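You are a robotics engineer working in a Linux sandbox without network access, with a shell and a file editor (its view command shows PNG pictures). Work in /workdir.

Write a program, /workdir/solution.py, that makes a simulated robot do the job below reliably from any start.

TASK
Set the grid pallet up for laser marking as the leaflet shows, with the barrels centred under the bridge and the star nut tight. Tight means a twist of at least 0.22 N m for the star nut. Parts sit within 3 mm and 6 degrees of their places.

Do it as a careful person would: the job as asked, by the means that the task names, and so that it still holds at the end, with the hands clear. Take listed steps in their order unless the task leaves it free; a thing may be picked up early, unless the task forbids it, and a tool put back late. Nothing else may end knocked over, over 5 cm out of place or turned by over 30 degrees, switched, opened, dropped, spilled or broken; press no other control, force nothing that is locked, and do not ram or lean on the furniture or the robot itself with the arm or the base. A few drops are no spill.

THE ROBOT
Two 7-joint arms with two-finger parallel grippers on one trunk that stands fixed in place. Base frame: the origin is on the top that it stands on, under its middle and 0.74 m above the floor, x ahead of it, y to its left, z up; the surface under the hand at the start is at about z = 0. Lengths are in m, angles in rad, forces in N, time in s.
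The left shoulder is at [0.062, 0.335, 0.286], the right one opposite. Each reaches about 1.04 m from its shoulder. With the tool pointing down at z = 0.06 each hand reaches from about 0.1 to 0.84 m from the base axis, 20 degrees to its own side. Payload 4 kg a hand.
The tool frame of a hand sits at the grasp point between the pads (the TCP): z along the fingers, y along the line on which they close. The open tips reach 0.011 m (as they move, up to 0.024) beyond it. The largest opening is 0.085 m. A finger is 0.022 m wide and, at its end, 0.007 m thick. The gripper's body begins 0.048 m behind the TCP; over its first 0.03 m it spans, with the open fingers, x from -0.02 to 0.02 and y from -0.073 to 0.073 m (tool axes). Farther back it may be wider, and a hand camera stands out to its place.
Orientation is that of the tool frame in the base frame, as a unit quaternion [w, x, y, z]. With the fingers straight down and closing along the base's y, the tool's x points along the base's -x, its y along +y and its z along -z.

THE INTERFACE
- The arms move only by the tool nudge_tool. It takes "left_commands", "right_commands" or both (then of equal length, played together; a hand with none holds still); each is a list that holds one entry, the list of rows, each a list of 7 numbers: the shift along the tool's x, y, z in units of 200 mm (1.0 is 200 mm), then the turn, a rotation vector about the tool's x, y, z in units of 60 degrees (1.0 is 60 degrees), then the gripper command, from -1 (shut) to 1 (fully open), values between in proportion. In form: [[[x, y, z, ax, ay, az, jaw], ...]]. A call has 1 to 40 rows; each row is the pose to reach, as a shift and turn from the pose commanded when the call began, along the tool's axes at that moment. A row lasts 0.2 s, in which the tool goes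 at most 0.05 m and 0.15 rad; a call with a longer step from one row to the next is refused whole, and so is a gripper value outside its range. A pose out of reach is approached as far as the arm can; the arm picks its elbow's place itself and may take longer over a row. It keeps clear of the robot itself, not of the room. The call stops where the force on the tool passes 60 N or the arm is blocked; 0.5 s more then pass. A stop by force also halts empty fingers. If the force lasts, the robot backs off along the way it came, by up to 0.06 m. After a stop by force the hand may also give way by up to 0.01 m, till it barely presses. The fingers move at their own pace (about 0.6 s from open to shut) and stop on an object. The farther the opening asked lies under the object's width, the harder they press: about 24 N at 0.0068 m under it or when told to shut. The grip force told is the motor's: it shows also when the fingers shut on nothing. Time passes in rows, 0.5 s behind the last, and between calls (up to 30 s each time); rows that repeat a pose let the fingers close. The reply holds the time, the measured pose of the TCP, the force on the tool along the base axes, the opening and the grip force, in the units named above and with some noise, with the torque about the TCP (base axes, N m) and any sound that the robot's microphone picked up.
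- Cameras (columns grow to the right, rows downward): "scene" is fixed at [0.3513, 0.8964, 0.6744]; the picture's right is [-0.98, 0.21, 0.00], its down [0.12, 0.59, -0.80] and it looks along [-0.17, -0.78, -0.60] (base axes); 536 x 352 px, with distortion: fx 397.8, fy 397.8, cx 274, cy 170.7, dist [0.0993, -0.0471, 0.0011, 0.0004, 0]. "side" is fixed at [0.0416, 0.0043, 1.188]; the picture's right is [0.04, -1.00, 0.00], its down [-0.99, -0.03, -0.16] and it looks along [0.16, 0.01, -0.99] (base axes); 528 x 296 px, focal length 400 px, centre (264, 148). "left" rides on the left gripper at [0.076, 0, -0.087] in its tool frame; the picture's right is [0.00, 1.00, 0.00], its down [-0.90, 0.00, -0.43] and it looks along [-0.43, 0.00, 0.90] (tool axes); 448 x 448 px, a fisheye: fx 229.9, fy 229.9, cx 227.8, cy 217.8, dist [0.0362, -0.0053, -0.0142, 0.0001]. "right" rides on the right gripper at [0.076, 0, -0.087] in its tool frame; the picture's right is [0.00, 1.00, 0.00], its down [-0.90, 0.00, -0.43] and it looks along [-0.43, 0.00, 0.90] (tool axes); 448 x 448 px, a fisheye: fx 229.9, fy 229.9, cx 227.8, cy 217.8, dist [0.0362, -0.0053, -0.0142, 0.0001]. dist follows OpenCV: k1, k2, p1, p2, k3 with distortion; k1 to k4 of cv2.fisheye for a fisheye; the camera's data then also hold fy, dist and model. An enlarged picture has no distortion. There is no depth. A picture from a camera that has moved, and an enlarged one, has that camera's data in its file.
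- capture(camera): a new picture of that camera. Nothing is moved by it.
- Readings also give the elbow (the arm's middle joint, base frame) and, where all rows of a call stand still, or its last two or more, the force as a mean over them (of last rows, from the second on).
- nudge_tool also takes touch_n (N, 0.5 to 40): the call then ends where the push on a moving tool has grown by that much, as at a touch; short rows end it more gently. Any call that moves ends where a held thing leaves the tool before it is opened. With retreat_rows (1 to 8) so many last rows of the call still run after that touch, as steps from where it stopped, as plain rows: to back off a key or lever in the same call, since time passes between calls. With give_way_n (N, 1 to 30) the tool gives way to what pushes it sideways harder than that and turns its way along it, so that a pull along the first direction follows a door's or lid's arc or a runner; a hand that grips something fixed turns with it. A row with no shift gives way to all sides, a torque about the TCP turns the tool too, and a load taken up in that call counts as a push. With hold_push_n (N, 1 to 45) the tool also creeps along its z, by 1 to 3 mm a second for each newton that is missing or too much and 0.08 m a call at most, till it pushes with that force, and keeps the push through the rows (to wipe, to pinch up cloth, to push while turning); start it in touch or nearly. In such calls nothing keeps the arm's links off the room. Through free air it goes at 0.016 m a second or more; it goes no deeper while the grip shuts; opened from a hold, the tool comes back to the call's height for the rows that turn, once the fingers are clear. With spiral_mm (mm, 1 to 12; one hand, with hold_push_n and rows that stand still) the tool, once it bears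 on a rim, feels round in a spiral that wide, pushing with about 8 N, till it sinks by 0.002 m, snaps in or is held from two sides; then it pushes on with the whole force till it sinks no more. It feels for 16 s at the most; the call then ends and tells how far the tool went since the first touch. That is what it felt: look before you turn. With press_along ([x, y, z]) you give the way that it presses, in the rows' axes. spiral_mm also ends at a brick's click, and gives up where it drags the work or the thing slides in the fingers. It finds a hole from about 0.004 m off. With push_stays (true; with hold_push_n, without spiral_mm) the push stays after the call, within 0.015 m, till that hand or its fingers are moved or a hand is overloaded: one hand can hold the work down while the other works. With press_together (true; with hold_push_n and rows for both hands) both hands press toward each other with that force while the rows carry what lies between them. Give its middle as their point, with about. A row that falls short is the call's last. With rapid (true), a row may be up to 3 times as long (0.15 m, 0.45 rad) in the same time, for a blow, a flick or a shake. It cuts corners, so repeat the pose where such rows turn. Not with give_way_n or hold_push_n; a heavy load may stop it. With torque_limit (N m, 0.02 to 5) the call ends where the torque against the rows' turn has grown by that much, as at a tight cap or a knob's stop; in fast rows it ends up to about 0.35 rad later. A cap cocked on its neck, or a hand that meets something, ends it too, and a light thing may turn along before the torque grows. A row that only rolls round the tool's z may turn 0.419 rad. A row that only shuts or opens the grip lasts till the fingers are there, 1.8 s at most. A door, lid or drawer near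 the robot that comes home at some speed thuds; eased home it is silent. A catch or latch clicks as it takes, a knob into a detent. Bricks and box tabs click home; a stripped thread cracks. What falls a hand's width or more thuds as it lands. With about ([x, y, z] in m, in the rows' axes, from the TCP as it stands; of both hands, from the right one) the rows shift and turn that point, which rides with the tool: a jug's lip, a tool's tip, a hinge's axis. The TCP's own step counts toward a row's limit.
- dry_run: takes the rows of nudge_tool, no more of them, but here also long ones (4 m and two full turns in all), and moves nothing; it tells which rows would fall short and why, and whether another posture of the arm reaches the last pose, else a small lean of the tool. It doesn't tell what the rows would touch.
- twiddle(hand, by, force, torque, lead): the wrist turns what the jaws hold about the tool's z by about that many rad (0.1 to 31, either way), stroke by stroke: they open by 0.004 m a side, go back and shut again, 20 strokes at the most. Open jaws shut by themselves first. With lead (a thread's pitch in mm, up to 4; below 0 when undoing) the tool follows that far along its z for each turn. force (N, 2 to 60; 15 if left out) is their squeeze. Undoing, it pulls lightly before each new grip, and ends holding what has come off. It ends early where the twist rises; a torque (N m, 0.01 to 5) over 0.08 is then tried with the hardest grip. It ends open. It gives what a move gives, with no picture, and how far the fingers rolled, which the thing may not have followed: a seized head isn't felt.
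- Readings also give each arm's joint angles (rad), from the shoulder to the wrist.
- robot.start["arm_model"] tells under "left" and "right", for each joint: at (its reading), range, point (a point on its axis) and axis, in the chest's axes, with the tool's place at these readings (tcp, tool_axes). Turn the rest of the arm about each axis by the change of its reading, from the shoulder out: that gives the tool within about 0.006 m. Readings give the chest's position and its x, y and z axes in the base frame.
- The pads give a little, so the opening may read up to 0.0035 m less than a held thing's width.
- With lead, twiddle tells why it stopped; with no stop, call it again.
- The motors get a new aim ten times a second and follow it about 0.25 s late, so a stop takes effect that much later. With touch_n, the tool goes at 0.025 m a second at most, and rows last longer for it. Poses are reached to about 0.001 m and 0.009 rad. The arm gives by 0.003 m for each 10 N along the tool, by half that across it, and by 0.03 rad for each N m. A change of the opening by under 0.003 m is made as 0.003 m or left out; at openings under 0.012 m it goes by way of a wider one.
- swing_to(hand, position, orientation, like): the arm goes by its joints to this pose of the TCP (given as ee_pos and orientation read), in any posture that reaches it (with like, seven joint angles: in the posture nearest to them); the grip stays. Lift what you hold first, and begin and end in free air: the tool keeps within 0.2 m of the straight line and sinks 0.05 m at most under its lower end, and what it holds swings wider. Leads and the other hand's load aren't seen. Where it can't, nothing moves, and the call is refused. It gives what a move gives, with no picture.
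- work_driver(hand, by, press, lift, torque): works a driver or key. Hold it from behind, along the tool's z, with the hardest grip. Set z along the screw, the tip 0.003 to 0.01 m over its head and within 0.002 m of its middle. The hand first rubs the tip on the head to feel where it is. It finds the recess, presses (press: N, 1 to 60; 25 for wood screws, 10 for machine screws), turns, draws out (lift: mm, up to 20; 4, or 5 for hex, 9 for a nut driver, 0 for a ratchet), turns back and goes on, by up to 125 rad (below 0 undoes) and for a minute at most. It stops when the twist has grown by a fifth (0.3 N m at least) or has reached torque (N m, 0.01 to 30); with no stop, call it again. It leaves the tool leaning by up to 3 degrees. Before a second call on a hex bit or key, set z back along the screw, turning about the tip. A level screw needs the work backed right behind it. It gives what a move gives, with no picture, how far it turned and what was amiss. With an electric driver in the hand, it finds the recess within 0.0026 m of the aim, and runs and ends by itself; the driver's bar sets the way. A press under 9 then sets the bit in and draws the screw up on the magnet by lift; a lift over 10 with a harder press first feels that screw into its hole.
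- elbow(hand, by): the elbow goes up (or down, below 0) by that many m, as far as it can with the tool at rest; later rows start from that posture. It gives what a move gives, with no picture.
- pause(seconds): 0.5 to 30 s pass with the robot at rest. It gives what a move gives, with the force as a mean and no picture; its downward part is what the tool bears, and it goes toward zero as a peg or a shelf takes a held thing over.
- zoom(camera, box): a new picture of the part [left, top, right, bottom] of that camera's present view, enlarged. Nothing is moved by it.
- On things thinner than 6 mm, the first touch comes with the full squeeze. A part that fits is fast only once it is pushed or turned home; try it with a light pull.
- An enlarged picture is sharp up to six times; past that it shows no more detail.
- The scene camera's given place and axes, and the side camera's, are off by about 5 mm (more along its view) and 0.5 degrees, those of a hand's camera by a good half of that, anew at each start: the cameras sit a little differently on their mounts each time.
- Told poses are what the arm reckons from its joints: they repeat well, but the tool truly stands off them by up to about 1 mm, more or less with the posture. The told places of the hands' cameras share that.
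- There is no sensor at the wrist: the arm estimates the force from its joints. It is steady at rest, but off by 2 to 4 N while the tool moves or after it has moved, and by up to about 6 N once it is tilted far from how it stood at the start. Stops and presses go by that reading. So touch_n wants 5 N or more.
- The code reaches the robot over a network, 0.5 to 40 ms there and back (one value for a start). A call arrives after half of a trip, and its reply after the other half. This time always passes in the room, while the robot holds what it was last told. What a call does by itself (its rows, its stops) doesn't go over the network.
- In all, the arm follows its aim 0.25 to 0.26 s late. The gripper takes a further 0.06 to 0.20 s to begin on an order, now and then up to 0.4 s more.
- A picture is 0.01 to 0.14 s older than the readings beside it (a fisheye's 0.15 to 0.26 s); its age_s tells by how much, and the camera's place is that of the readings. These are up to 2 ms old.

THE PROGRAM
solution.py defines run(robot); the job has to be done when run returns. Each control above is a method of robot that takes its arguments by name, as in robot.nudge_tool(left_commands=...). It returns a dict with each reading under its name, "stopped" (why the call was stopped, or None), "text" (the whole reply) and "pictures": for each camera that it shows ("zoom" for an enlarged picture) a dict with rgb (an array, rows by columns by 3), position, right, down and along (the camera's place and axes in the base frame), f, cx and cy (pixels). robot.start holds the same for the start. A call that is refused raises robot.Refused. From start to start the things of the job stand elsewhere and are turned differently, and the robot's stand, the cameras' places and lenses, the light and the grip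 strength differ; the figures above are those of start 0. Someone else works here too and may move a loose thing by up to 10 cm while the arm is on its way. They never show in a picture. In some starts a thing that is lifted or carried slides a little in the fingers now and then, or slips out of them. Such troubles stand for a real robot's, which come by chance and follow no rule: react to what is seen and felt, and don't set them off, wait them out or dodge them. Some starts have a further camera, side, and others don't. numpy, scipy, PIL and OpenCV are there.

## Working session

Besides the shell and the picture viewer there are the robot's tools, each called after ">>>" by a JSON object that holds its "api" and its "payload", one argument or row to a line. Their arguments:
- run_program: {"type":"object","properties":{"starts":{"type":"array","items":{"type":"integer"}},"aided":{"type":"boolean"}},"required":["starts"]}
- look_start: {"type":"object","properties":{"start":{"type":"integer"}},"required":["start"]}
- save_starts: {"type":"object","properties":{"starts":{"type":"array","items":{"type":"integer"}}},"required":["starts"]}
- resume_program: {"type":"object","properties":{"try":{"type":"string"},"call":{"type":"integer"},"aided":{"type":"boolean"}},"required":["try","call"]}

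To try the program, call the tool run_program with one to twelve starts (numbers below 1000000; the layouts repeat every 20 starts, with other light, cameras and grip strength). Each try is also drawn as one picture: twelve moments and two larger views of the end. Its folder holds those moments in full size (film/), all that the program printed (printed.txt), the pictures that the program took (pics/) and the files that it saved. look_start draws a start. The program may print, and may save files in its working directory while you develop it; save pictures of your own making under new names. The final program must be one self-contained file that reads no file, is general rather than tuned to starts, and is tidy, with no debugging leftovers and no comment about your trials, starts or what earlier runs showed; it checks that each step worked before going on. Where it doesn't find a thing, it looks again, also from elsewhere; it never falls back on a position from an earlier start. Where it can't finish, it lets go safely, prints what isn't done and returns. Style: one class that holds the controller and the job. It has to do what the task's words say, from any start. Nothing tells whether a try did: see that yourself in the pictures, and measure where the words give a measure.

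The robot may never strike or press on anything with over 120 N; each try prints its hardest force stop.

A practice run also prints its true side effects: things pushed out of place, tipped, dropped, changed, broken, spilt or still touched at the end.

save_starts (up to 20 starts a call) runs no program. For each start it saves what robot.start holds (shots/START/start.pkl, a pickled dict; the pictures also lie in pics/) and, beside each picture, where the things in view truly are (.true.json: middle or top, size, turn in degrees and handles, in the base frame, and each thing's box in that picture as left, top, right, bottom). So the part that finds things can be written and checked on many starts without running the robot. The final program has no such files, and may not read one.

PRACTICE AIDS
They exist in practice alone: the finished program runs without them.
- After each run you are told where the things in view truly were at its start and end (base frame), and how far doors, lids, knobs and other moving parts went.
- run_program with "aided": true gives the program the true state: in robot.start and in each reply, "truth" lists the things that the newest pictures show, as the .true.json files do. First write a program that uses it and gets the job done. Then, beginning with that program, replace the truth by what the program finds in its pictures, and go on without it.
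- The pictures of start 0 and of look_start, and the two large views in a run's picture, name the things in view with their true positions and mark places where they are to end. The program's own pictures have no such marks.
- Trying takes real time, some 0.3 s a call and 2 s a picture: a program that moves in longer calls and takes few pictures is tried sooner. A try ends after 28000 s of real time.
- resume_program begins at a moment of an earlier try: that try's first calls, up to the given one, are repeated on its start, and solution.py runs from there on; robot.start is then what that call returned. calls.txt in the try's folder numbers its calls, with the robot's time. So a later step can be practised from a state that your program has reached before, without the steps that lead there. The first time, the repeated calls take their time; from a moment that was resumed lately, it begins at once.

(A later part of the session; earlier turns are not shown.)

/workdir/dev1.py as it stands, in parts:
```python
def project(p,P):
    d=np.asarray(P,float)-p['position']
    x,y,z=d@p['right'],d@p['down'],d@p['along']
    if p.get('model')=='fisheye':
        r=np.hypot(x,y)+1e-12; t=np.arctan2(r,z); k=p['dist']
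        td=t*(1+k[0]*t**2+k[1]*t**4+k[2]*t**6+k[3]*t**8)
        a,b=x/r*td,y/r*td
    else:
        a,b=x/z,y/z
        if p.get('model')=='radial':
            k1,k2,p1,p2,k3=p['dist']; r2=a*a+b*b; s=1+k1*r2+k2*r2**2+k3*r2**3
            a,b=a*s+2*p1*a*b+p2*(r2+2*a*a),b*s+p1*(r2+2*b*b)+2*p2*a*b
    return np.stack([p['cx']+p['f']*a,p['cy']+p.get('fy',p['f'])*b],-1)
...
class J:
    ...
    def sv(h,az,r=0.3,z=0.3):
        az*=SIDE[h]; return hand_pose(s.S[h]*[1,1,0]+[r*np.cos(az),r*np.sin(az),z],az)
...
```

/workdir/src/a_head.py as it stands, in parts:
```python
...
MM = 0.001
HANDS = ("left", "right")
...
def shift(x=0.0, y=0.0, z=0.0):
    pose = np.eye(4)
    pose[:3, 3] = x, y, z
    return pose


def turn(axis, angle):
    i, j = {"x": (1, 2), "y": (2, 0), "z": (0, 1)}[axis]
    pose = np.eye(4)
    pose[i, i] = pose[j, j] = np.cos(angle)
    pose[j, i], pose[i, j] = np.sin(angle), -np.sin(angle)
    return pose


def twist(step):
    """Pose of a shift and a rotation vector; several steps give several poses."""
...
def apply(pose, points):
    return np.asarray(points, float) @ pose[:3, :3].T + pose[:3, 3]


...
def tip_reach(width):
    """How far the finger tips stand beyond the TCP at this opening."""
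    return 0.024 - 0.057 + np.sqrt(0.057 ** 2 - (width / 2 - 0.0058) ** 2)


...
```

View /workdir/m1.png

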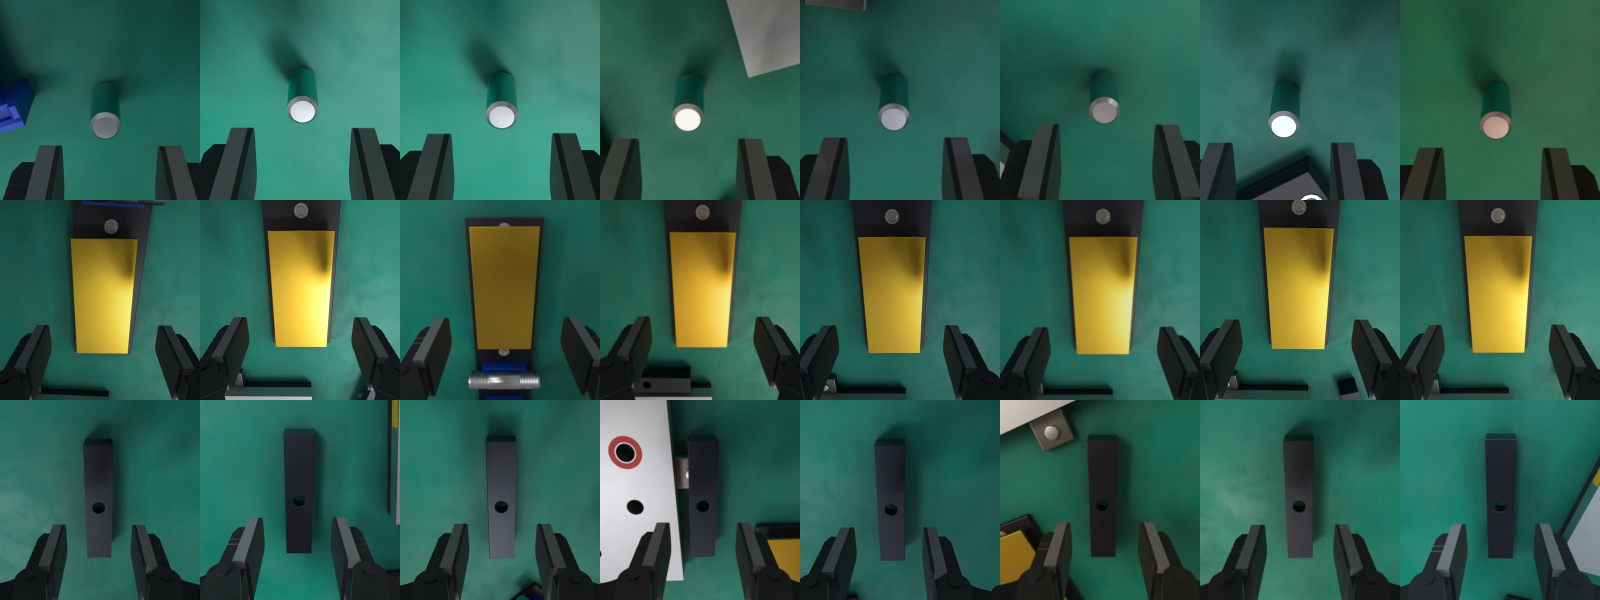

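View /workdir/m.png

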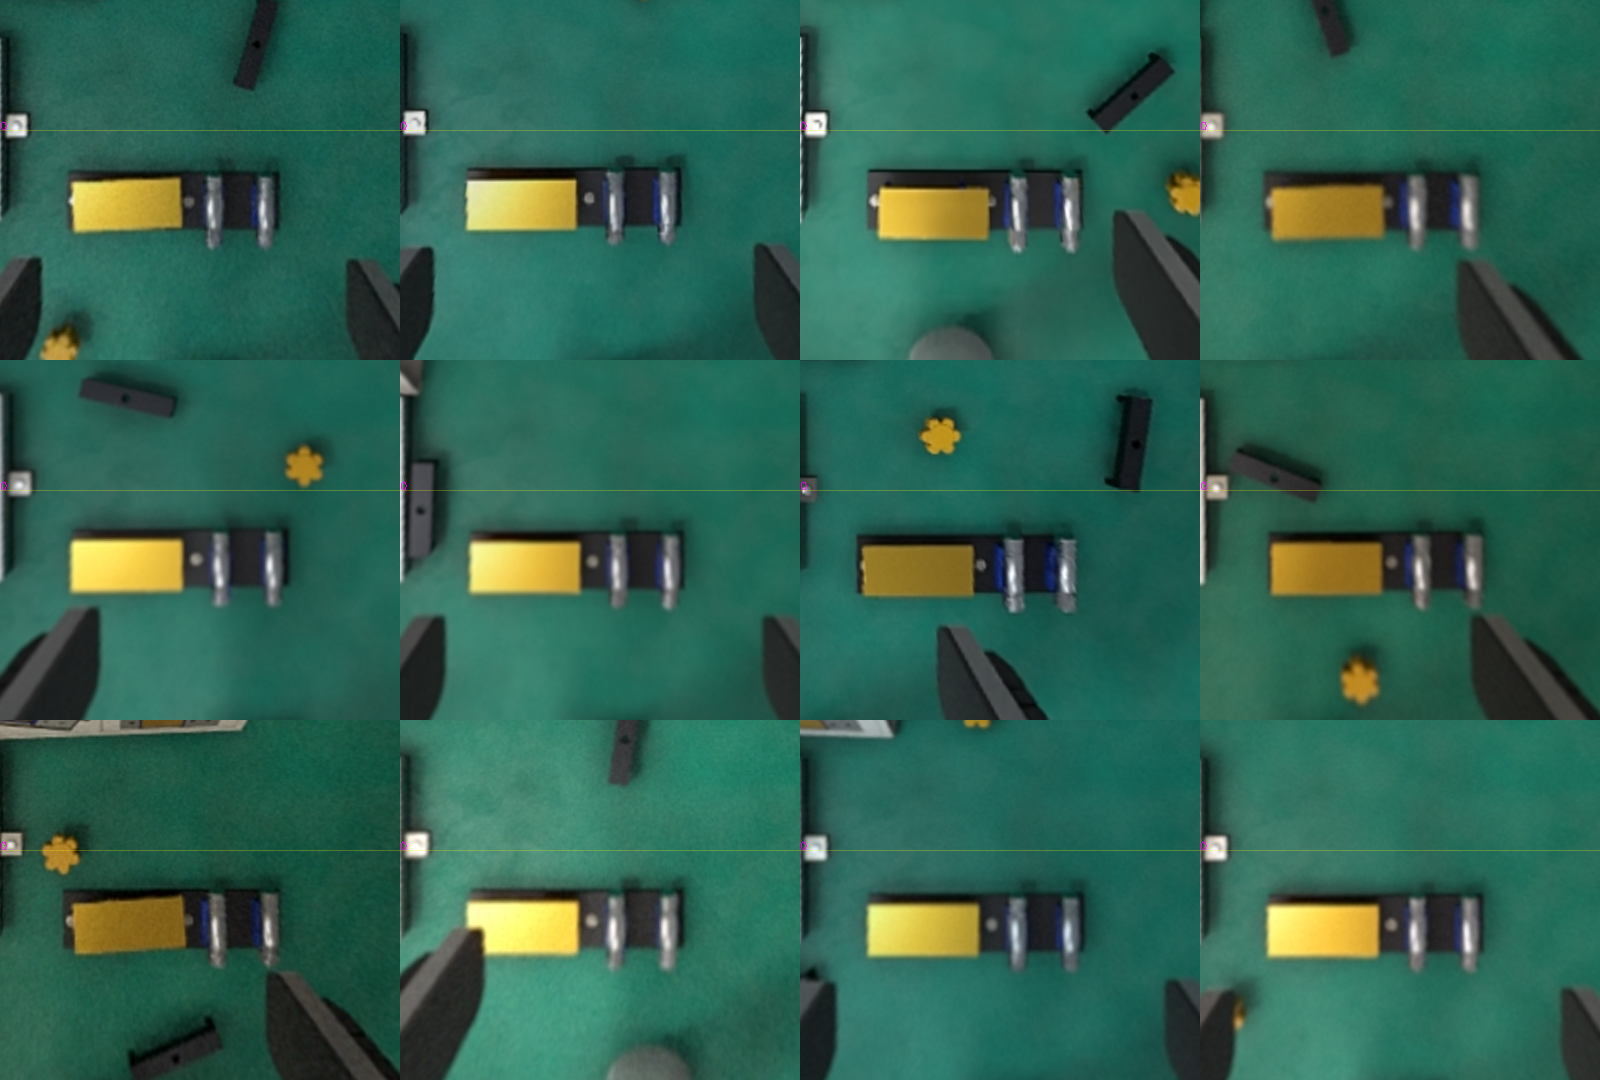

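```bash
cd /workdir; cat > src/b_parts.py <<'E'

# --------------------------------------------------------------------------------------- parts

def brick(x0, x1, y, z0, z1):
    """Corners of a box, given in mm, that reaches y to either side."""
    return np.array(list(itertools.product((x0, x1), (-y, y), (z0, z1)))) * MM


def circle(radius, z, x=0.0, y=0.0):
    """Points of a level circle, given in mm."""
    angle = np.linspace(0, 2 * np.pi, 24, endpoint=False)
    return np.c_[x + radius * np.cos(angle), y + radius * np.sin(angle), np.full(24, z)] * MM


def lathed(*rings, x=0.0, y=0.0):
    """An upright round body from its rings (radius, z), given in mm."""
    return np.vstack([circle(radius, z, x, y) for radius, z in rings])


def both_ends(*solids):
    return [solid * (sign, 1, 1) for solid in solids for sign in (1, -1)]


def shape(name, solids, rims, colour, **more):
    """A thing as convex solids and as rims: circles that run anticlockwise when they are in view.

    colour is the map of colour_maps that shows it, rests the ways in which it can lie, period the
    turn after which it looks the same, and width the span between the pads that hold it.
    """
    corners = np.vstack(solids)
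    low, high = corners.min(axis=0), corners.max(axis=0)
    usual = dict(rests=[np.eye(4)], period=np.pi, coloured=colour in ("red", "blue", "yellow"))
    return SimpleNamespace(name=name, solids=solids, rims=rims, colour=colour, corners=corners,
                           middle=(low + high) / 2, half=(high - low) / 2, **{**usual, **more})


GRID = np.array(list(itertools.product(np.arange(-60, 61, 40), np.arange(-100, 101, 40))))
TOP = 0.02                      # height of the pallet's face
STUD_TOP = 0.085
LYING = turn("y", np.pi / 2)

PALLET = shape("pallet", [brick(-92, 92, 130, 0, 20)], [circle(6.2, 20, *at) for at in GRID],
               "grey")
LEAFLET = shape("leaflet", [brick(0, 40, 210, 0, 1)], [], "sheet")
PIN = shape("locating pin", [lathed((4.6, 0), (6, 1.4), (6, 28.6), (4.6, 30))],
            [circle(4.6, 30), circle(6, 28.6), circle(4.6, 0)[::-1], circle(6, 1.4)[::-1]],
            "steel", width=0.012, rests=[np.eye(4), shift(-0.015, 0, 0.006) @ LYING])
VEE = shape("vee block",
            [brick(-74, 74, 20, 0, 20)] + both_ends(
                np.vstack([brick(19, 30, 20, 19, 20), brick(19, 22, 20, 27, 28)]),
                np.vstack([brick(30, 41, 20, 19, 20), brick(38, 41, 20, 27, 28)])),
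            [circle(6.5, 20, -60), circle(5, 20), circle(6.5, 20, 60)], "red", width=0.04)
NEST = shape("plate nest",
             [brick(-50, 50, 19, 0, 20)] + both_ends(
                 brick(49.5, 59.5, 29.5, 0, 22), brick(56, 59.5, 29.5, 0, 26.4),
                 brick(50, 56, 1.5, 0, 26.4) + (0, 0.028, 0),
                 brick(50, 56, 1.5, 0, 26.4) - (0, 0.028, 0)),
             [circle(6.5, 20, -40), circle(6.5, 20, 40)], "blue", width=0.038)
TAG = shape("blank tag", [brick(-55, 55, 25, 0, 3)], [], "yellow", width=0.05,
            rests=[shift(z=0.014), np.eye(4)])
BARREL = shape("sensor barrel", [apply(LYING, lathed((9, -35), (9, 35)))],
               [apply(LYING, circle(8.7, 35)), apply(LYING, circle(8.7, -35)[::-1])],
               "steel", width=0.018, rests=[shift(z=0.018), shift(z=0.009)])
BRIDGE = shape("clamp bridge", [brick(-47, 47, 10, 9, 19)] + both_ends(brick(40, 47, 10, 0, 10)),
               [circle(4.8, 19), brick(-47, 47, 10, 19, 19)[[0, 4, 6, 2]]], "dark", width=0.02)
NUT = shape("star nut",
            [lathed((9, 0), (9, 11)), lathed((12.5, 10), (12.5, 24), (11.3, 25))] + [
                lathed((6, 10), (6, 22.5), (4.5, 24), x=13 * np.cos(at), y=13 * np.sin(at))
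                for at in np.arange(6) * np.pi / 3],
            [], "yellow", width=0.0345, period=np.pi / 3)
KIT = [(PIN, 4), (VEE, 1), (NEST, 1), (TAG, 1), (BARREL, 2), (BRIDGE, 1), (NUT, 1)]

E
cat > src/c_vision.py <<'E'

# -------------------------------------------------------------------------------------- vision

def project(picture, points):
    """Pixels of points of the base frame."""
    x, y, z = np.moveaxis((points - picture.pose[:3, 3]) @ picture.pose[:3, :3], -1, 0)
    if picture.fisheye is None:
        scale = picture.f / np.maximum(z, 1e-3)
    else:
        aside = np.hypot(x, y) + 1e-9
        angle = np.minimum(np.arctan2(aside, z), 1.2)
        scale = picture.f * angle * np.polyval([*picture.fisheye[::-1], 1], angle ** 2) / aside
    return np.stack([picture.cx + scale * x, picture.cy + scale * y], axis=-1)


def in_view(picture, points, margin=0.0):
    """Which points lie in the picture and not behind the robot's own fingers."""
    pixels = project(picture, points)
    size = np.array(picture.rgb.shape[1::-1])
    seen = ((pixels > 3) & (pixels < size - 4)).all(axis=-1)
    if picture.fisheye is not None:
        seen &= np.linalg.norm(pixels - (picture.cx, picture.cy), axis=-1) < 0.52 * size[0]
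    to_tool = np.linalg.inv(picture.tool)
    eye = apply(to_tool, picture.pose[:3, 3])
    rays = apply(to_tool, points) - eye + 1e-9
    tip, half = tip_reach(picture.width), picture.width / 2 + 0.0008
    for low, high in (((-0.011, half, -0.1), (0.011, half + 0.013, tip)),
                      ((-0.011, -half - 0.013, -0.1), (0.011, -half, tip)),
                      ((-0.018, -0.075, -0.1), (0.018, 0.075, tip - 0.04))):
        a, b = (np.array(low) - margin - eye) / rays, (np.array(high) + margin - eye) / rays
        enter, leave = np.minimum(a, b).max(axis=-1), np.maximum(a, b).min(axis=-1)
        seen &= (enter > leave) | (enter > 1) | (leave < 0)
    return seen


def colour_at(picture, points, image=None):
    """What the picture, or an image of its size, shows at points of the base frame."""
    pixels = np.atleast_2d(project(picture, points)).astype(np.float32)
    maps = pixels if pixels.ndim == 3 else pixels[None]
    values = cv2.remap(picture.rgb if image is None else image, maps[..., 0], maps[..., 1],
                       cv2.INTER_LINEAR, borderMode=cv2.BORDER_REPLICATE)
    return values if pixels.ndim == 3 else values[0]


def colour_maps(rgb):
    """How much each pixel looks like the mat, a painted part, bare steel or black plastic."""
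    def ramp(value, low, high):
        return np.clip((value - low) / (high - low), 0, 1)

    r, g, b = np.moveaxis(cv2.GaussianBlur(rgb, (0, 0), 0.6), -1, 0)
    total = r + g + b + 20
    maps = {"red": ramp((r - 2 * g + b) / total, 0.1, 0.4) * ramp((r - b) / total, 0.0, 0.15),
            "blue": ramp((b - np.maximum(r, g)) / total, 0.05, 0.22),
            "yellow": ramp((np.minimum(r, 1.3 * g) - b) / total, 0.08, 0.22)}
    maps["yellow"] *= 1 - ramp((r - 2 * g + b) / total, 0.15, 0.3)
    maps["mat"] = ramp((g - r) / (g + r + 12), 0.07, 0.2) * (1 - maps["blue"])
    maps["grey"] = np.clip(1 - sum(maps.values()), 0, 1)
    on_mat = g[maps["mat"] > 0.9]
    light = ramp(total / 3 / (np.median(on_mat) if on_mat.size > 500 else 110), 0.7, 0.95)
    maps["steel"], maps["dark"] = maps["grey"] * light, maps["grey"] * (1 - light)
    maps["sheet"] = 1 - maps["mat"]
    return maps


def stencils(kind, pose, cell):
    """Weights over a thing's footprint and over a band around it, for cv2.filter2D."""
    size = int((np.linalg.norm(apply(pose, kind.corners)[:, :2], axis=1).max() + 0.016) / cell)
    body = np.zeros((2 * size + 1,) * 2, np.uint8)
    for solid in kind.solids:
        hull = cv2.convexHull(np.float32(apply(pose, solid)[:, :2] / cell + size))
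        cv2.fillConvexPoly(body, np.int32(hull * 16), 1, shift=4)
    inside = ndimage.distance_transform_edt(body) * cell > 0.002
    outside = ndimage.distance_transform_edt(1 - body) * cell
    band = (outside > 0.003) & (outside < 0.012)
    if kind is LEAFLET:         # only its front edge and its two corners stand on the mat
        y, x = (np.indices(body.shape) - size) * cell
        depth = x * pose[0, 0] + y * pose[1, 0]
        band &= depth < 0.02
        band = band * np.where(depth > 0, 8.0, 1.0)
    return np.float32(inside / inside.sum()), np.float32(band / band.sum())


def search(picture, kinds, centre, reach, cell=0.002):
    """Likely places of these kinds around a centre, as (kind, score, pose)."""
    steps = np.arange(-reach, reach + cell / 2, cell)
    found = []
    for kind in kinds:
        level = 0.0 if kind is LEAFLET else TOP
        points = np.stack(np.broadcast_arrays(centre[0] + steps, centre[1] + steps[:, None], level),
                          axis=-1)
        eye = picture.pose[:3, 3]
        if kind is kinds[0] or LEAFLET in kinds:
            steep = np.linalg.norm(points[..., :2] - eye[:2], axis=-1) < 1.6 * eye[2]
            seen = np.float32(steep & in_view(picture, points, 0.004))
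        alike = colour_at(picture, points, picture.maps[kind.colour])
        unlike = 1 - colour_at(picture, points, picture.maps["grey"]) if kind is PIN else 1 - alike
        alike, unlike = (image * seen + 0.3 * (1 - seen) for image in (alike, unlike))
        for rest in kind.rests:
            radius = np.abs(apply(rest, kind.corners)[:, :2]).max()
            count = int(np.clip(kind.period * radius / 0.009, 4, 45))
            yaws = np.arange(count) * kind.period / count - kind.period / 2
            if kind is LEAFLET:
                yaws = np.arange(-0.4, 0.41, 0.04)
            elif kind is PIN and rest[2, 2] > 0.9:
                yaws = [0.0]
            best, best_yaw = np.full(seen.shape, -1.0), np.zeros(seen.shape)
            for yaw in yaws:
                inside, band = stencils(kind, turn("z", yaw) @ rest, cell)
                score = (cv2.filter2D(alike, -1, inside, borderType=cv2.BORDER_CONSTANT) - 1
                         + cv2.filter2D(unlike, -1, band, borderType=cv2.BORDER_CONSTANT))
                best_yaw[score > best] = yaw
                best = np.maximum(best, score)
            best = cv2.GaussianBlur(best, (0, 0), 0.7)
            peaks = (best == ndimage.maximum_filter(best, int(0.02 / cell))) & (best > 0.4)
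            height = apply(rest, kind.corners)[:, 2].max() - (0.001 if kind is PIN else 0.004)
            for row, column in np.argwhere(peaks):
                at = eye + (points[row, column] - eye) * (eye[2] - max(height, 0)) / (eye[2] - level)
                found.append((kind, best[row, column],
                              shift(*at[:2]) @ turn("z", best_yaw[row, column]) @ rest))
    return found


def outline(picture, kind, pose):
    """Points on the edges of a thing that the picture shows, and their outward pixel normals."""
    def normals_of(pixels):
        along = np.roll(pixels, -1, axis=0) - pixels
        length = np.linalg.norm(along, axis=1) + 1e-9
        return np.c_[along[:, 1], -along[:, 0]] / length[:, None], length

    hulls = []
    for solid in [] if kind is PALLET else kind.solids:
        pixels = project(picture, apply(pose, solid))
        hulls.append(solid[cv2.convexHull(np.float32(pixels), returnPoints=False).ravel()])
    points, normals = [np.zeros((0, 3))], [np.zeros((0, 2))]
    for index, loop in enumerate(hulls + kind.rims):
        pixels = project(picture, apply(pose, loop))
        if index >= len(hulls) and cv2.contourArea(np.float32(pixels), oriented=True) > 0:
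            continue
        normal, length = normals_of(pixels)
        ends = np.r_[0, np.cumsum(length)]
        count = int(np.clip(ends[-1] / 5, 12, 200))
        place = np.interp((np.arange(count) + 0.5) / count * ends[-1], ends, np.arange(len(ends)))
        edge = place.astype(int)
        point = loop[edge] + (np.roll(loop, -1, axis=0) - loop)[edge] * (place - edge)[:, None]
        beside = project(picture, apply(pose, point)) + 1.5 * normal[edge]
        keep = in_view(picture, apply(pose, point))
        for other in hulls if index < len(hulls) else []:
            if other is not loop:
                corners = project(picture, apply(pose, other))
                keep &= np.einsum("pci,ci->pc", beside[:, None] - corners,
                                  normals_of(corners)[0]).max(axis=1) > 0
        points.append(point[keep])
        normals.append(normal[edge][keep])
    return np.vstack(points), np.vstack(normals)


def edge_finder(picture, kind):
    """A function that tells how strong the kind's edge is at pixels, across given normals."""
    if kind.coloured:
        image = 2.5 * picture.maps[kind.colour][..., None]
    else:
        image = np.log(picture.rgb + 15)
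        image = image + 1.5 * (image - image.mean(axis=2, keepdims=True))
    slopes = [ndimage.gaussian_filter(image, (1.2, 1.2, 0), order=order)
              for order in ((0, 1, 0), (1, 0, 0))]

    def strength(pixels, normals):
        maps = np.float32(pixels)
        across = sum(cv2.remap(slope, maps[..., 0], maps[..., 1], cv2.INTER_LINEAR)
                     .reshape(*pixels.shape[:2], -1) * normals[..., axis, None]
                     for axis, slope in enumerate(slopes))
        return np.maximum(-across[..., 0], 0) if kind.coloured else np.linalg.norm(across, axis=-1)

    return strength


def fit(picture, kind, guess, frame, span, trust):
    """Pose of a thing from its edges, and the share of them that was found.

    The search covers `span` around the guess and `trust` is how far the thing may be expected to
    stand off it, both as shifts and turns in the axes of `frame`.
    """
    strength = edge_finder(picture, kind)
    to_frame = np.linalg.inv(frame) @ guess
    points, normals = outline(picture, kind, guess)
    if len(points) < 12:
        return guess, 0.0

    def pixels_at(steps, points):
        poses = frame @ twist(steps) @ to_frame
        return project(picture, points @ np.swapaxes(poses[:, :3, :3], 1, 2) + poses[:, None, :3, 3])

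    def pull(step, points, normals):
        """How many pixels each point moves across its edge for a change of the step."""
        pixels = pixels_at(step + np.vstack([np.zeros(6), 1e-4 * np.eye(6)]), points)
        return pixels[0], np.einsum("kpi,pi->pk", pixels[1:] - pixels[0], normals) / 1e-4

    def settle(step):
        for window in (6, 4, 3, 2.5, 2.5):
            points, normals = outline(picture, kind, frame @ twist(step) @ to_frame)
            if len(points) < 12:
                return 0.0, step
            pixels, slope = pull(step, points, normals)
            offsets = np.arange(-window, window + 0.01, 0.25)
            profile = strength(pixels[:, None] + offsets[:, None] * normals[:, None],
                               normals[:, None])
            peak = (profile * np.exp(-0.5 * (offsets / (1.5 * window)) ** 2)).argmax(axis=1)
            height, miss = profile[np.arange(len(peak)), peak], offsets[peak]
            weight = height ** 2 / (height ** 2 + 0.1 ** 2) * (np.abs(miss) < window)
            change = np.zeros(6)
            for _ in range(4):
                heed = weight / (1 + ((miss - slope @ change) / (0.35 * window)) ** 2) / 4
                change = np.linalg.solve(slope.T * heed @ slope + np.diag(1 / trust ** 2),
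                                         slope.T * heed @ miss - step / trust ** 2)
            step = step + change
        return np.mean(weight * np.exp(-0.5 * ((miss - slope @ change) / 1.5) ** 2)), step

    trust, few = np.array(trust, float), slice(None, None, len(points) // 120 + 1)
    points, normals = points[few], normals[few]
    pace = np.percentile(np.abs(pull(np.zeros(6), points, normals)[1]), 85, axis=0)
    counts = np.minimum(np.ceil(np.array(span) * pace / 3.5), 14).astype(int)
    steps = np.array(list(itertools.product(
        *[np.linspace(-s, s, 2 * n + 1) if n else [0.0] for s, n in zip(span, counts)])))
    seen = strength(pixels_at(steps, points), normals[None])
    scores = (seen / (seen + 0.1)).mean(axis=1)
    results = []
    while len(results) < 4 and scores.max() > 0:
        step = steps[scores.argmax()]
        results.append(settle(step))
        scores[(np.abs(steps - step) * pace).max(axis=1) < 9] = 0
    share, step = max(results, key=lambda result: result[0], default=(0.0, np.zeros(6)))
    return frame @ twist(step) @ to_frame, share

E
cat > vt.py <<'E'
import pickle,glob,time,sys
exec(open('src/a_head.py').read()+open('src/b_parts.py').read()+open('src/c_vision.py').read())
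from PIL import Image
from ortho import tile
np.set_printoptions(precision=2,suppress=True,linewidth=170)
def mk(p,C=np.eye(4),gain=1):
    T=np.eye(4); T[:3]=np.c_[p['right'],p['down'],p['along'],p['position']]
    rgb=np.float32(p['rgb']*gain)
    return SimpleNamespace(rgb=rgb,pose=T@C,f=p['f'],cx=p['cx'],cy=p['cy'],fisheye=p['dist'] if p.get('model')=='fisheye' else None,tool=p['tool'],width=p.get('width',0.085),maps=colour_maps(rgb),hand=p['hand'])
def draw(pic,kind,pose,txt='',s=1):
    im=cv2.resize(np.uint8(np.clip(pic.rgb,0,255)),None,fx=s,fy=s,interpolation=cv2.INTER_CUBIC)
    pts,n=outline(pic,kind,pose)
    for q in project(pic,apply(pose,pts)): cv2.circle(im,tuple(np.int32(((q+0.5)*s-0.5)*16)),10,(255,0,255),-1,cv2.LINE_AA,4)
    cv2.putText(im,txt,(3,14),0,0.5,(255,255,0)); return im
def calib(pics,pal):
    obs=[]
    H=np.c_[GRID*MM,np.full(24,TOP)]
    for p in pics:
        T,sh=fit(p,PALLET,pal,pal,(0.014,0.014,0,0,0,0.06),(0.02,0.02,0.02,0.03,0.03,0.1))
        obs.append((p,apply(np.linalg.inv(p.pose)@T,H),sh))
    def res(x):
        P=apply(shift(x[6],x[7])@turn('z',x[8]),H); out=[]
        for p,c,_ in obs:
            T=p.pose@twist(x[:6]); d=c@T[:3,:3].T
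            out.append((T[:3,3]+d*((TOP-T[2,3])/d[:,2:])-P)[:,:2].ravel()/MM)
        return np.r_[np.concatenate(out),x[:3]/0.004,x[3:6]/0.006]
    s=least_squares(res,np.r_[np.zeros(6),pal[:2,3],0],x_scale=1e-3)
    p=pics[0]; g=np.median(colour_at(p,apply(pal,H+[0.02,0.02,0])),axis=0)
    return twist(s.x[:6]),s.x,s.fun.std(),[o[2] for o in obs],g.mean()/g
E
cat > vt1.py <<'E'
exec(open('vt.py').read())
out={}
for f in sorted(glob.glob('runs/008*/sv.pkl')):
    d=pickle.load(open(f,'rb')); out[f]={}
    for h in HANDS:
        t=time.time()
        C,x,e,sh,g=calib([mk(p) for p in d['pics'] if p['hand']==h and p['name']=='cal'],shift(*d['pal'][:2]))
        print(f[9:16],h[0],x[:6]*1e3,(x[6:8]-d['pal'][:2])*1e3,round(x[8]*1e3,1),round(e,2),np.array(sh),g,round(time.time()-t,1))
        out[f][h]=(C,g,x)
pickle.dump(out,open('cals.pkl','wb'))
E
python3 vt1.py
```

```text
start20 l [-1.63 -3.13 -2.41 -0.2   0.02  0.22] [-0.36  0.48] -4.7 0.09 [0.92 0.91 0.9 ] [1.05 0.98 0.96] 0.3
start20 r [ 1.52 -1.83 -5.2   0.17 -1.54 -0.97] [1.03 1.06] -3.4 0.13 [0.89 0.87 0.91] [1.05 0.99 0.96] 0.3
start21 l [ 0.09  2.88 -1.75  0.66 -3.75 -1.73] [ 0.07 -0.9 ] 2.8 0.13 [0.95 0.94 0.94] [1.03 1.   0.97] 0.3
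start21 r [ 2.08  2.41  2.46 -3.35 -1.35 -0.8 ] [-0.7   0.57] 3.3 0.12 [0.92 0.9  0.94] [1.05 1.   0.95] 0.3
start22 l [ 0.7   1.25  1.11 -0.93 -1.57 -0.74] [-0.21  0.63] 5.8 0.07 [0.93 0.93 0.93] [1.02 0.99 0.98] 0.3
start22 r [-0.71 -0.94  1.28  2.34  0.61  0.38] [ 1.3  -1.09] -1.9 0.07 [0.92 0.91 0.93] [1.02 1.   0.98] 0.3
start24 l [ 4.76  0.57  0.93 -1.63  1.22  0.17] [ 1.88 -0.27] -0.1 0.27 [0.68 0.64 0.64] [1.   0.98 1.02] 0.3
start24 r [ 1.05 -2.45  0.81 -8.51  2.69  1.2 ] [ 0.49 -1.21] 2.5 0.25 [0.62 0.6  0.68] [0.98 1.   1.02] 0.3
start26 l [ 2.21 -0.18 -1.42 -4.86  4.22  1.82] [ 0.44 -0.23] 0.0 0.21 [0.75 0.7  0.7 ] [1.03 1.01 0.96] 0.3
start26 r [-3.1   2.8   3.83 -1.7   0.33  0.21] [ 0.8  -1.58] 7.5 0.2 [0.73 0.73 0.77] [1.03 1.   0.97] 0.3
start29 l [-1.73  3.   -6.4   0.37  1.96  0.88] [0.36 0.87] -4.3 0.26 [0.76 0.71 0.72] [0.97 1.01 1.02] 0.3
start29 r [-1.   -0.2  -1.77 -1.11 -1.93 -0.6 ] [ 0.86 -0.27] 0.7 0.12 [0.75 0.75 0.8 ] [1.   1.01 0.99] 0.3
start31 l [-2.03 -0.88  6.72 -0.64 -5.29 -2.39] [ 0.6  -0.44] 4.4 0.17 [0.96 0.96 0.95] [1.01 1.01 0.98] 0.3
start31 r [ 6.51 -2.99 -0.35  0.89 -2.73 -2.05] [-0.1  -0.47] 5.7 0.19 [0.94 0.93 0.94] [1.05 1.   0.95] 0.3
start32 l [ 2.35 -1.1   0.4   5.65  1.09  0.62] [-0.58  1.25] -0.5 0.25 [0.8  0.76 0.78] [0.87 1.02 1.15] 0.3
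start32 r [-2.12  0.12 -0.73  0.01 -2.94 -1.33] [-0.81 -0.54] 9.2 0.16 [0.76 0.75 0.81] [0.96 1.   1.05] 0.3
start34 l [ 1.37  4.02  0.16  1.24 -0.52 -0.4 ] [-1.08  0.41] -1.2 0.11 [0.96 0.95 0.95] [0.99 0.99 1.02] 0.3
start34 r [0.28 1.73 6.04 0.53 1.13 0.59] [0.14 0.18] 4.5 0.14 [0.9  0.89 0.92] [0.97 0.99 1.04] 0.3
start35 l [-2.25 -3.78 -2.52 -4.15  3.15  1.78] [0.6  0.02] 2.0 0.27 [0.69 0.63 0.64] [1.04 0.99 0.97] 0.3
start35 r [ 1.7  -0.9  -0.65 -1.64  0.02 -0.21] [ 1.19 -1.1 ] 3.6 0.14 [0.72 0.73 0.77] [0.99 1.   1.01] 0.3
start37 l [ 2.25  1.56  4.07 -4.57  0.53  0.21] [ 0.63 -0.91] -8.0 0.14 [0.95 0.95 0.95] [1.03 0.99 0.98] 0.3
start37 r [-0.12 -0.14  2.34  1.74 -0.88 -0.61] [-1.58 -0.1 ] 3.2 0.21 [0.73 0.73 0.79] [1.09 0.99 0.94] 0.3
start38 l [ 1.6  -2.01 -2.03  3.06  2.37  0.94] [ 0.8  -0.34] 3.5 0.13 [0.88 0.86 0.86] [1.03 1.   0.97] 0.3
start38 r [ 1.24 -3.51 -0.55 -1.79 -2.61 -1.28] [ 1.63 -0.42] 2.0 0.18 [0.72 0.73 0.78] [0.99 1.01 1.  ] 0.3
```

```bash
cd /workdir && ls && cat src/a_head.py src/b_parts.py
```

```text
cal.py
cals.pkl
dev1.py
kin.py
lib0.py
m.png
m1.png
m_scene.png
m_side.png
mont.py
ortho.py
pics
runs
shots
solution.py
src
start0
t0.py
vt.py
vt1.py
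"""Set the grid pallet up for laser marking, in the order of the leaflet.

Four pins go into the ringed holes, the vee block onto the red pins and the nest onto the blue
ones, the tag into the nest, the barrels into the vees, the bridge onto the stud, and the star nut
is screwed down on it.

The hand cameras are calibrated on the pallet's hole grid. Each part is found by its shape, measured
again in the fingers just above its place, set down by touch and looked at afterwards.
Lengths are in m and angles in rad; a pose is a 4 x 4 matrix.
"""
import itertools
from types import SimpleNamespace

import cv2
import numpy as np
from scipy import ndimage
from scipy.optimize import least_squares
from scipy.spatial.transform import Rotation

MM = 0.001
HANDS = ("left", "right")
SIDE = {"left": 1, "right": -1}
OTHER = {"left": "right", "right": "left"}


# ------------------------------------------------------------------------------------ geometry

def shift(x=0.0, y=0.0, z=0.0):
    pose = np.eye(4)
    pose[:3, 3] = x, y, z
    return pose


def turn(axis, angle):
    i, j = {"x": (1, 2), "y": (2, 0), "z": (0, 1)}[axis]
    pose = np.eye(4)
    pose[i, i] = pose[j, j] = np.cos(angle)
    pose[j, i], pose[i, j] = np.sin(angle), -np.sin(angle)
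    return pose


def twist(step):
    """Pose of a shift and a rotation vector; several steps give several poses."""
    step = np.asarray(step, float)
    pose = np.broadcast_to(np.eye(4), step.shape[:-1] + (4, 4)).copy()
    pose[..., :3, :3] = Rotation.from_rotvec(step[..., 3:]).as_matrix()
    pose[..., :3, 3] = step[..., :3]
    return pose


def step_between(start, end):
    """Shift and rotation vector from one pose to another, in the axes of the first."""
    pose = np.linalg.inv(start) @ end
    return np.r_[pose[:3, 3], Rotation.from_matrix(pose[:3, :3]).as_rotvec()]


def apply(pose, points):
    return np.asarray(points, float) @ pose[:3, :3].T + pose[:3, 3]


def heading(pose):
    return np.arctan2(pose[1, 0], pose[0, 0])


def apart(a, b):
    """Distance of two poses as seen from above."""
    return np.hypot(*(a[:2, 3] - b[:2, 3]))


def hand_pose(point, yaw, lean=0.0):
    """Fingers down at a point, the camera on the side `yaw`; `lean` lowers the camera's side."""
    return shift(*point) @ turn("z", yaw) @ turn("y", lean) @ turn("x", np.pi)


def tip_reach(width):
    """How far the finger tips stand beyond the TCP at this opening."""
    return 0.024 - 0.057 + np.sqrt(0.057 ** 2 - (width / 2 - 0.0058) ** 2)


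def box_distance(points, boxes):
    """Distance of each point to each box (pose, half sizes, rounding); below 0 inside."""
    poses = np.array([box[0] for box in boxes])
    local = np.einsum("pbi,bij->pbj", points[:, None] - poses[:, :3, 3], poses[:, :3, :3])
    beyond = np.abs(local) - np.array([box[1] for box in boxes])
    return (np.linalg.norm(np.maximum(beyond, 0), axis=2) + np.minimum(beyond.max(axis=2), 0)
            - np.array([box[2] for box in boxes]))


def rod(start, end, radius):
    """A capsule as a box for box_distance."""
    start, end = np.array(start, float), np.array(end, float)
    pose = shift(*(start + end) / 2)
    pose[:3, :3] = Rotation.align_vectors([end - start], [[0, 0, 1]])[0].as_matrix()
    return pose, (0, 0, np.linalg.norm(end - start) / 2), radius


def hand_balls(width):
    """Balls (x, y, z, radius) in the tool frame that fill the gripper, its camera and the wrist."""
    tip, half = tip_reach(width), width / 2
    finger = [(x, half + 0.003, tip - 0.003, 0.003) for x in (-0.008, 0, 0.008)]
    finger += [(x, half + 0.0065, tip - z, 0.0065)
               for x in (-0.005, 0.005) for z in (0.013, 0.023, 0.033)]
    finger += [(x, half + 0.016, tip - 0.052, 0.012) for x in (-0.005, 0.005)]
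    finger += [(0, 0.034 + half / 2, -0.047, 0.018), (0, 0.052, -0.067, 0.021),
               (0.06, 0.03, -0.153, 0.025)]
    middle = [(0, 0, -0.072, 0.024), (-0.045, 0, -0.1, 0.022), (0.08, 0, -0.1, 0.021)]
    middle += [(0, 0, -z, 0.042) for z in (0.12, 0.16, 0.2, 0.25)]
    return np.vstack([finger, np.array(finger) * (1, -1, 1, 1), middle])


# --------------------------------------------------------------------------------------- parts

def brick(x0, x1, y, z0, z1):
    """Corners of a box, given in mm, that reaches y to either side."""
    return np.array(list(itertools.product((x0, x1), (-y, y), (z0, z1)))) * MM


def circle(radius, z, x=0.0, y=0.0):
    """Points of a level circle, given in mm."""
    angle = np.linspace(0, 2 * np.pi, 24, endpoint=False)
    return np.c_[x + radius * np.cos(angle), y + radius * np.sin(angle), np.full(24, z)] * MM


def lathed(*rings, x=0.0, y=0.0):
    """An upright round body from its rings (radius, z), given in mm."""
    return np.vstack([circle(radius, z, x, y) for radius, z in rings])


def both_ends(*solids):
    return [solid * (sign, 1, 1) for solid in solids for sign in (1, -1)]


def shape(name, solids, rims, colour, **more):
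    """A thing as convex solids and as rims: circles that run anticlockwise when they are in view.

    colour is the map of colour_maps that shows it, rests the ways in which it can lie, period the
    turn after which it looks the same, and width the span between the pads that hold it.
    """
    corners = np.vstack(solids)
    low, high = corners.min(axis=0), corners.max(axis=0)
    usual = dict(rests=[np.eye(4)], period=np.pi, coloured=colour in ("red", "blue", "yellow"))
    return SimpleNamespace(name=name, solids=solids, rims=rims, colour=colour, corners=corners,
                           middle=(low + high) / 2, half=(high - low) / 2, **{**usual, **more})


GRID = np.array(list(itertools.product(np.arange(-60, 61, 40), np.arange(-100, 101, 40))))
TOP = 0.02                      # height of the pallet's face
STUD_TOP = 0.085
LYING = turn("y", np.pi / 2)

PALLET = shape("pallet", [brick(-92, 92, 130, 0, 20)], [circle(6.2, 20, *at) for at in GRID],
               "grey")
LEAFLET = shape("leaflet", [brick(0, 40, 210, 0, 1)], [], "sheet")
PIN = shape("locating pin", [lathed((4.6, 0), (6, 1.4), (6, 28.6), (4.6, 30))],
            [circle(4.6, 30), circle(6, 28.6), circle(4.6, 0)[::-1], circle(6, 1.4)[::-1]],
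            "steel", width=0.012, rests=[np.eye(4), shift(-0.015, 0, 0.006) @ LYING])
VEE = shape("vee block",
            [brick(-74, 74, 20, 0, 20)] + both_ends(
                np.vstack([brick(19, 30, 20, 19, 20), brick(19, 22, 20, 27, 28)]),
                np.vstack([brick(30, 41, 20, 19, 20), brick(38, 41, 20, 27, 28)])),
            [circle(6.5, 20, -60), circle(5, 20), circle(6.5, 20, 60)], "red", width=0.04)
NEST = shape("plate nest",
             [brick(-50, 50, 19, 0, 20)] + both_ends(
                 brick(49.5, 59.5, 29.5, 0, 22), brick(56, 59.5, 29.5, 0, 26.4),
                 brick(50, 56, 1.5, 0, 26.4) + (0, 0.028, 0),
                 brick(50, 56, 1.5, 0, 26.4) - (0, 0.028, 0)),
             [circle(6.5, 20, -40), circle(6.5, 20, 40)], "blue", width=0.038)
TAG = shape("blank tag", [brick(-55, 55, 25, 0, 3)], [], "yellow", width=0.05,
            rests=[shift(z=0.014), np.eye(4)])
BARREL = shape("sensor barrel", [apply(LYING, lathed((9, -35), (9, 35)))],
               [apply(LYING, circle(8.7, 35)), apply(LYING, circle(8.7, -35)[::-1])],
               "steel", width=0.018, rests=[shift(z=0.018), shift(z=0.009)])
BRIDGE = shape("clamp bridge", [brick(-47, 47, 10, 9, 19)] + both_ends(brick(40, 47, 10, 0, 10)),
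               [circle(4.8, 19), brick(-47, 47, 10, 19, 19)[[0, 4, 6, 2]]], "dark", width=0.02)
NUT = shape("star nut",
            [lathed((9, 0), (9, 11)), lathed((12.5, 10), (12.5, 24), (11.3, 25))] + [
                lathed((6, 10), (6, 22.5), (4.5, 24), x=13 * np.cos(at), y=13 * np.sin(at))
                for at in np.arange(6) * np.pi / 3],
            [], "yellow", width=0.0345, period=np.pi / 3)
KIT = [(PIN, 4), (VEE, 1), (NEST, 1), (TAG, 1), (BARREL, 2), (BRIDGE, 1), (NUT, 1)]
```

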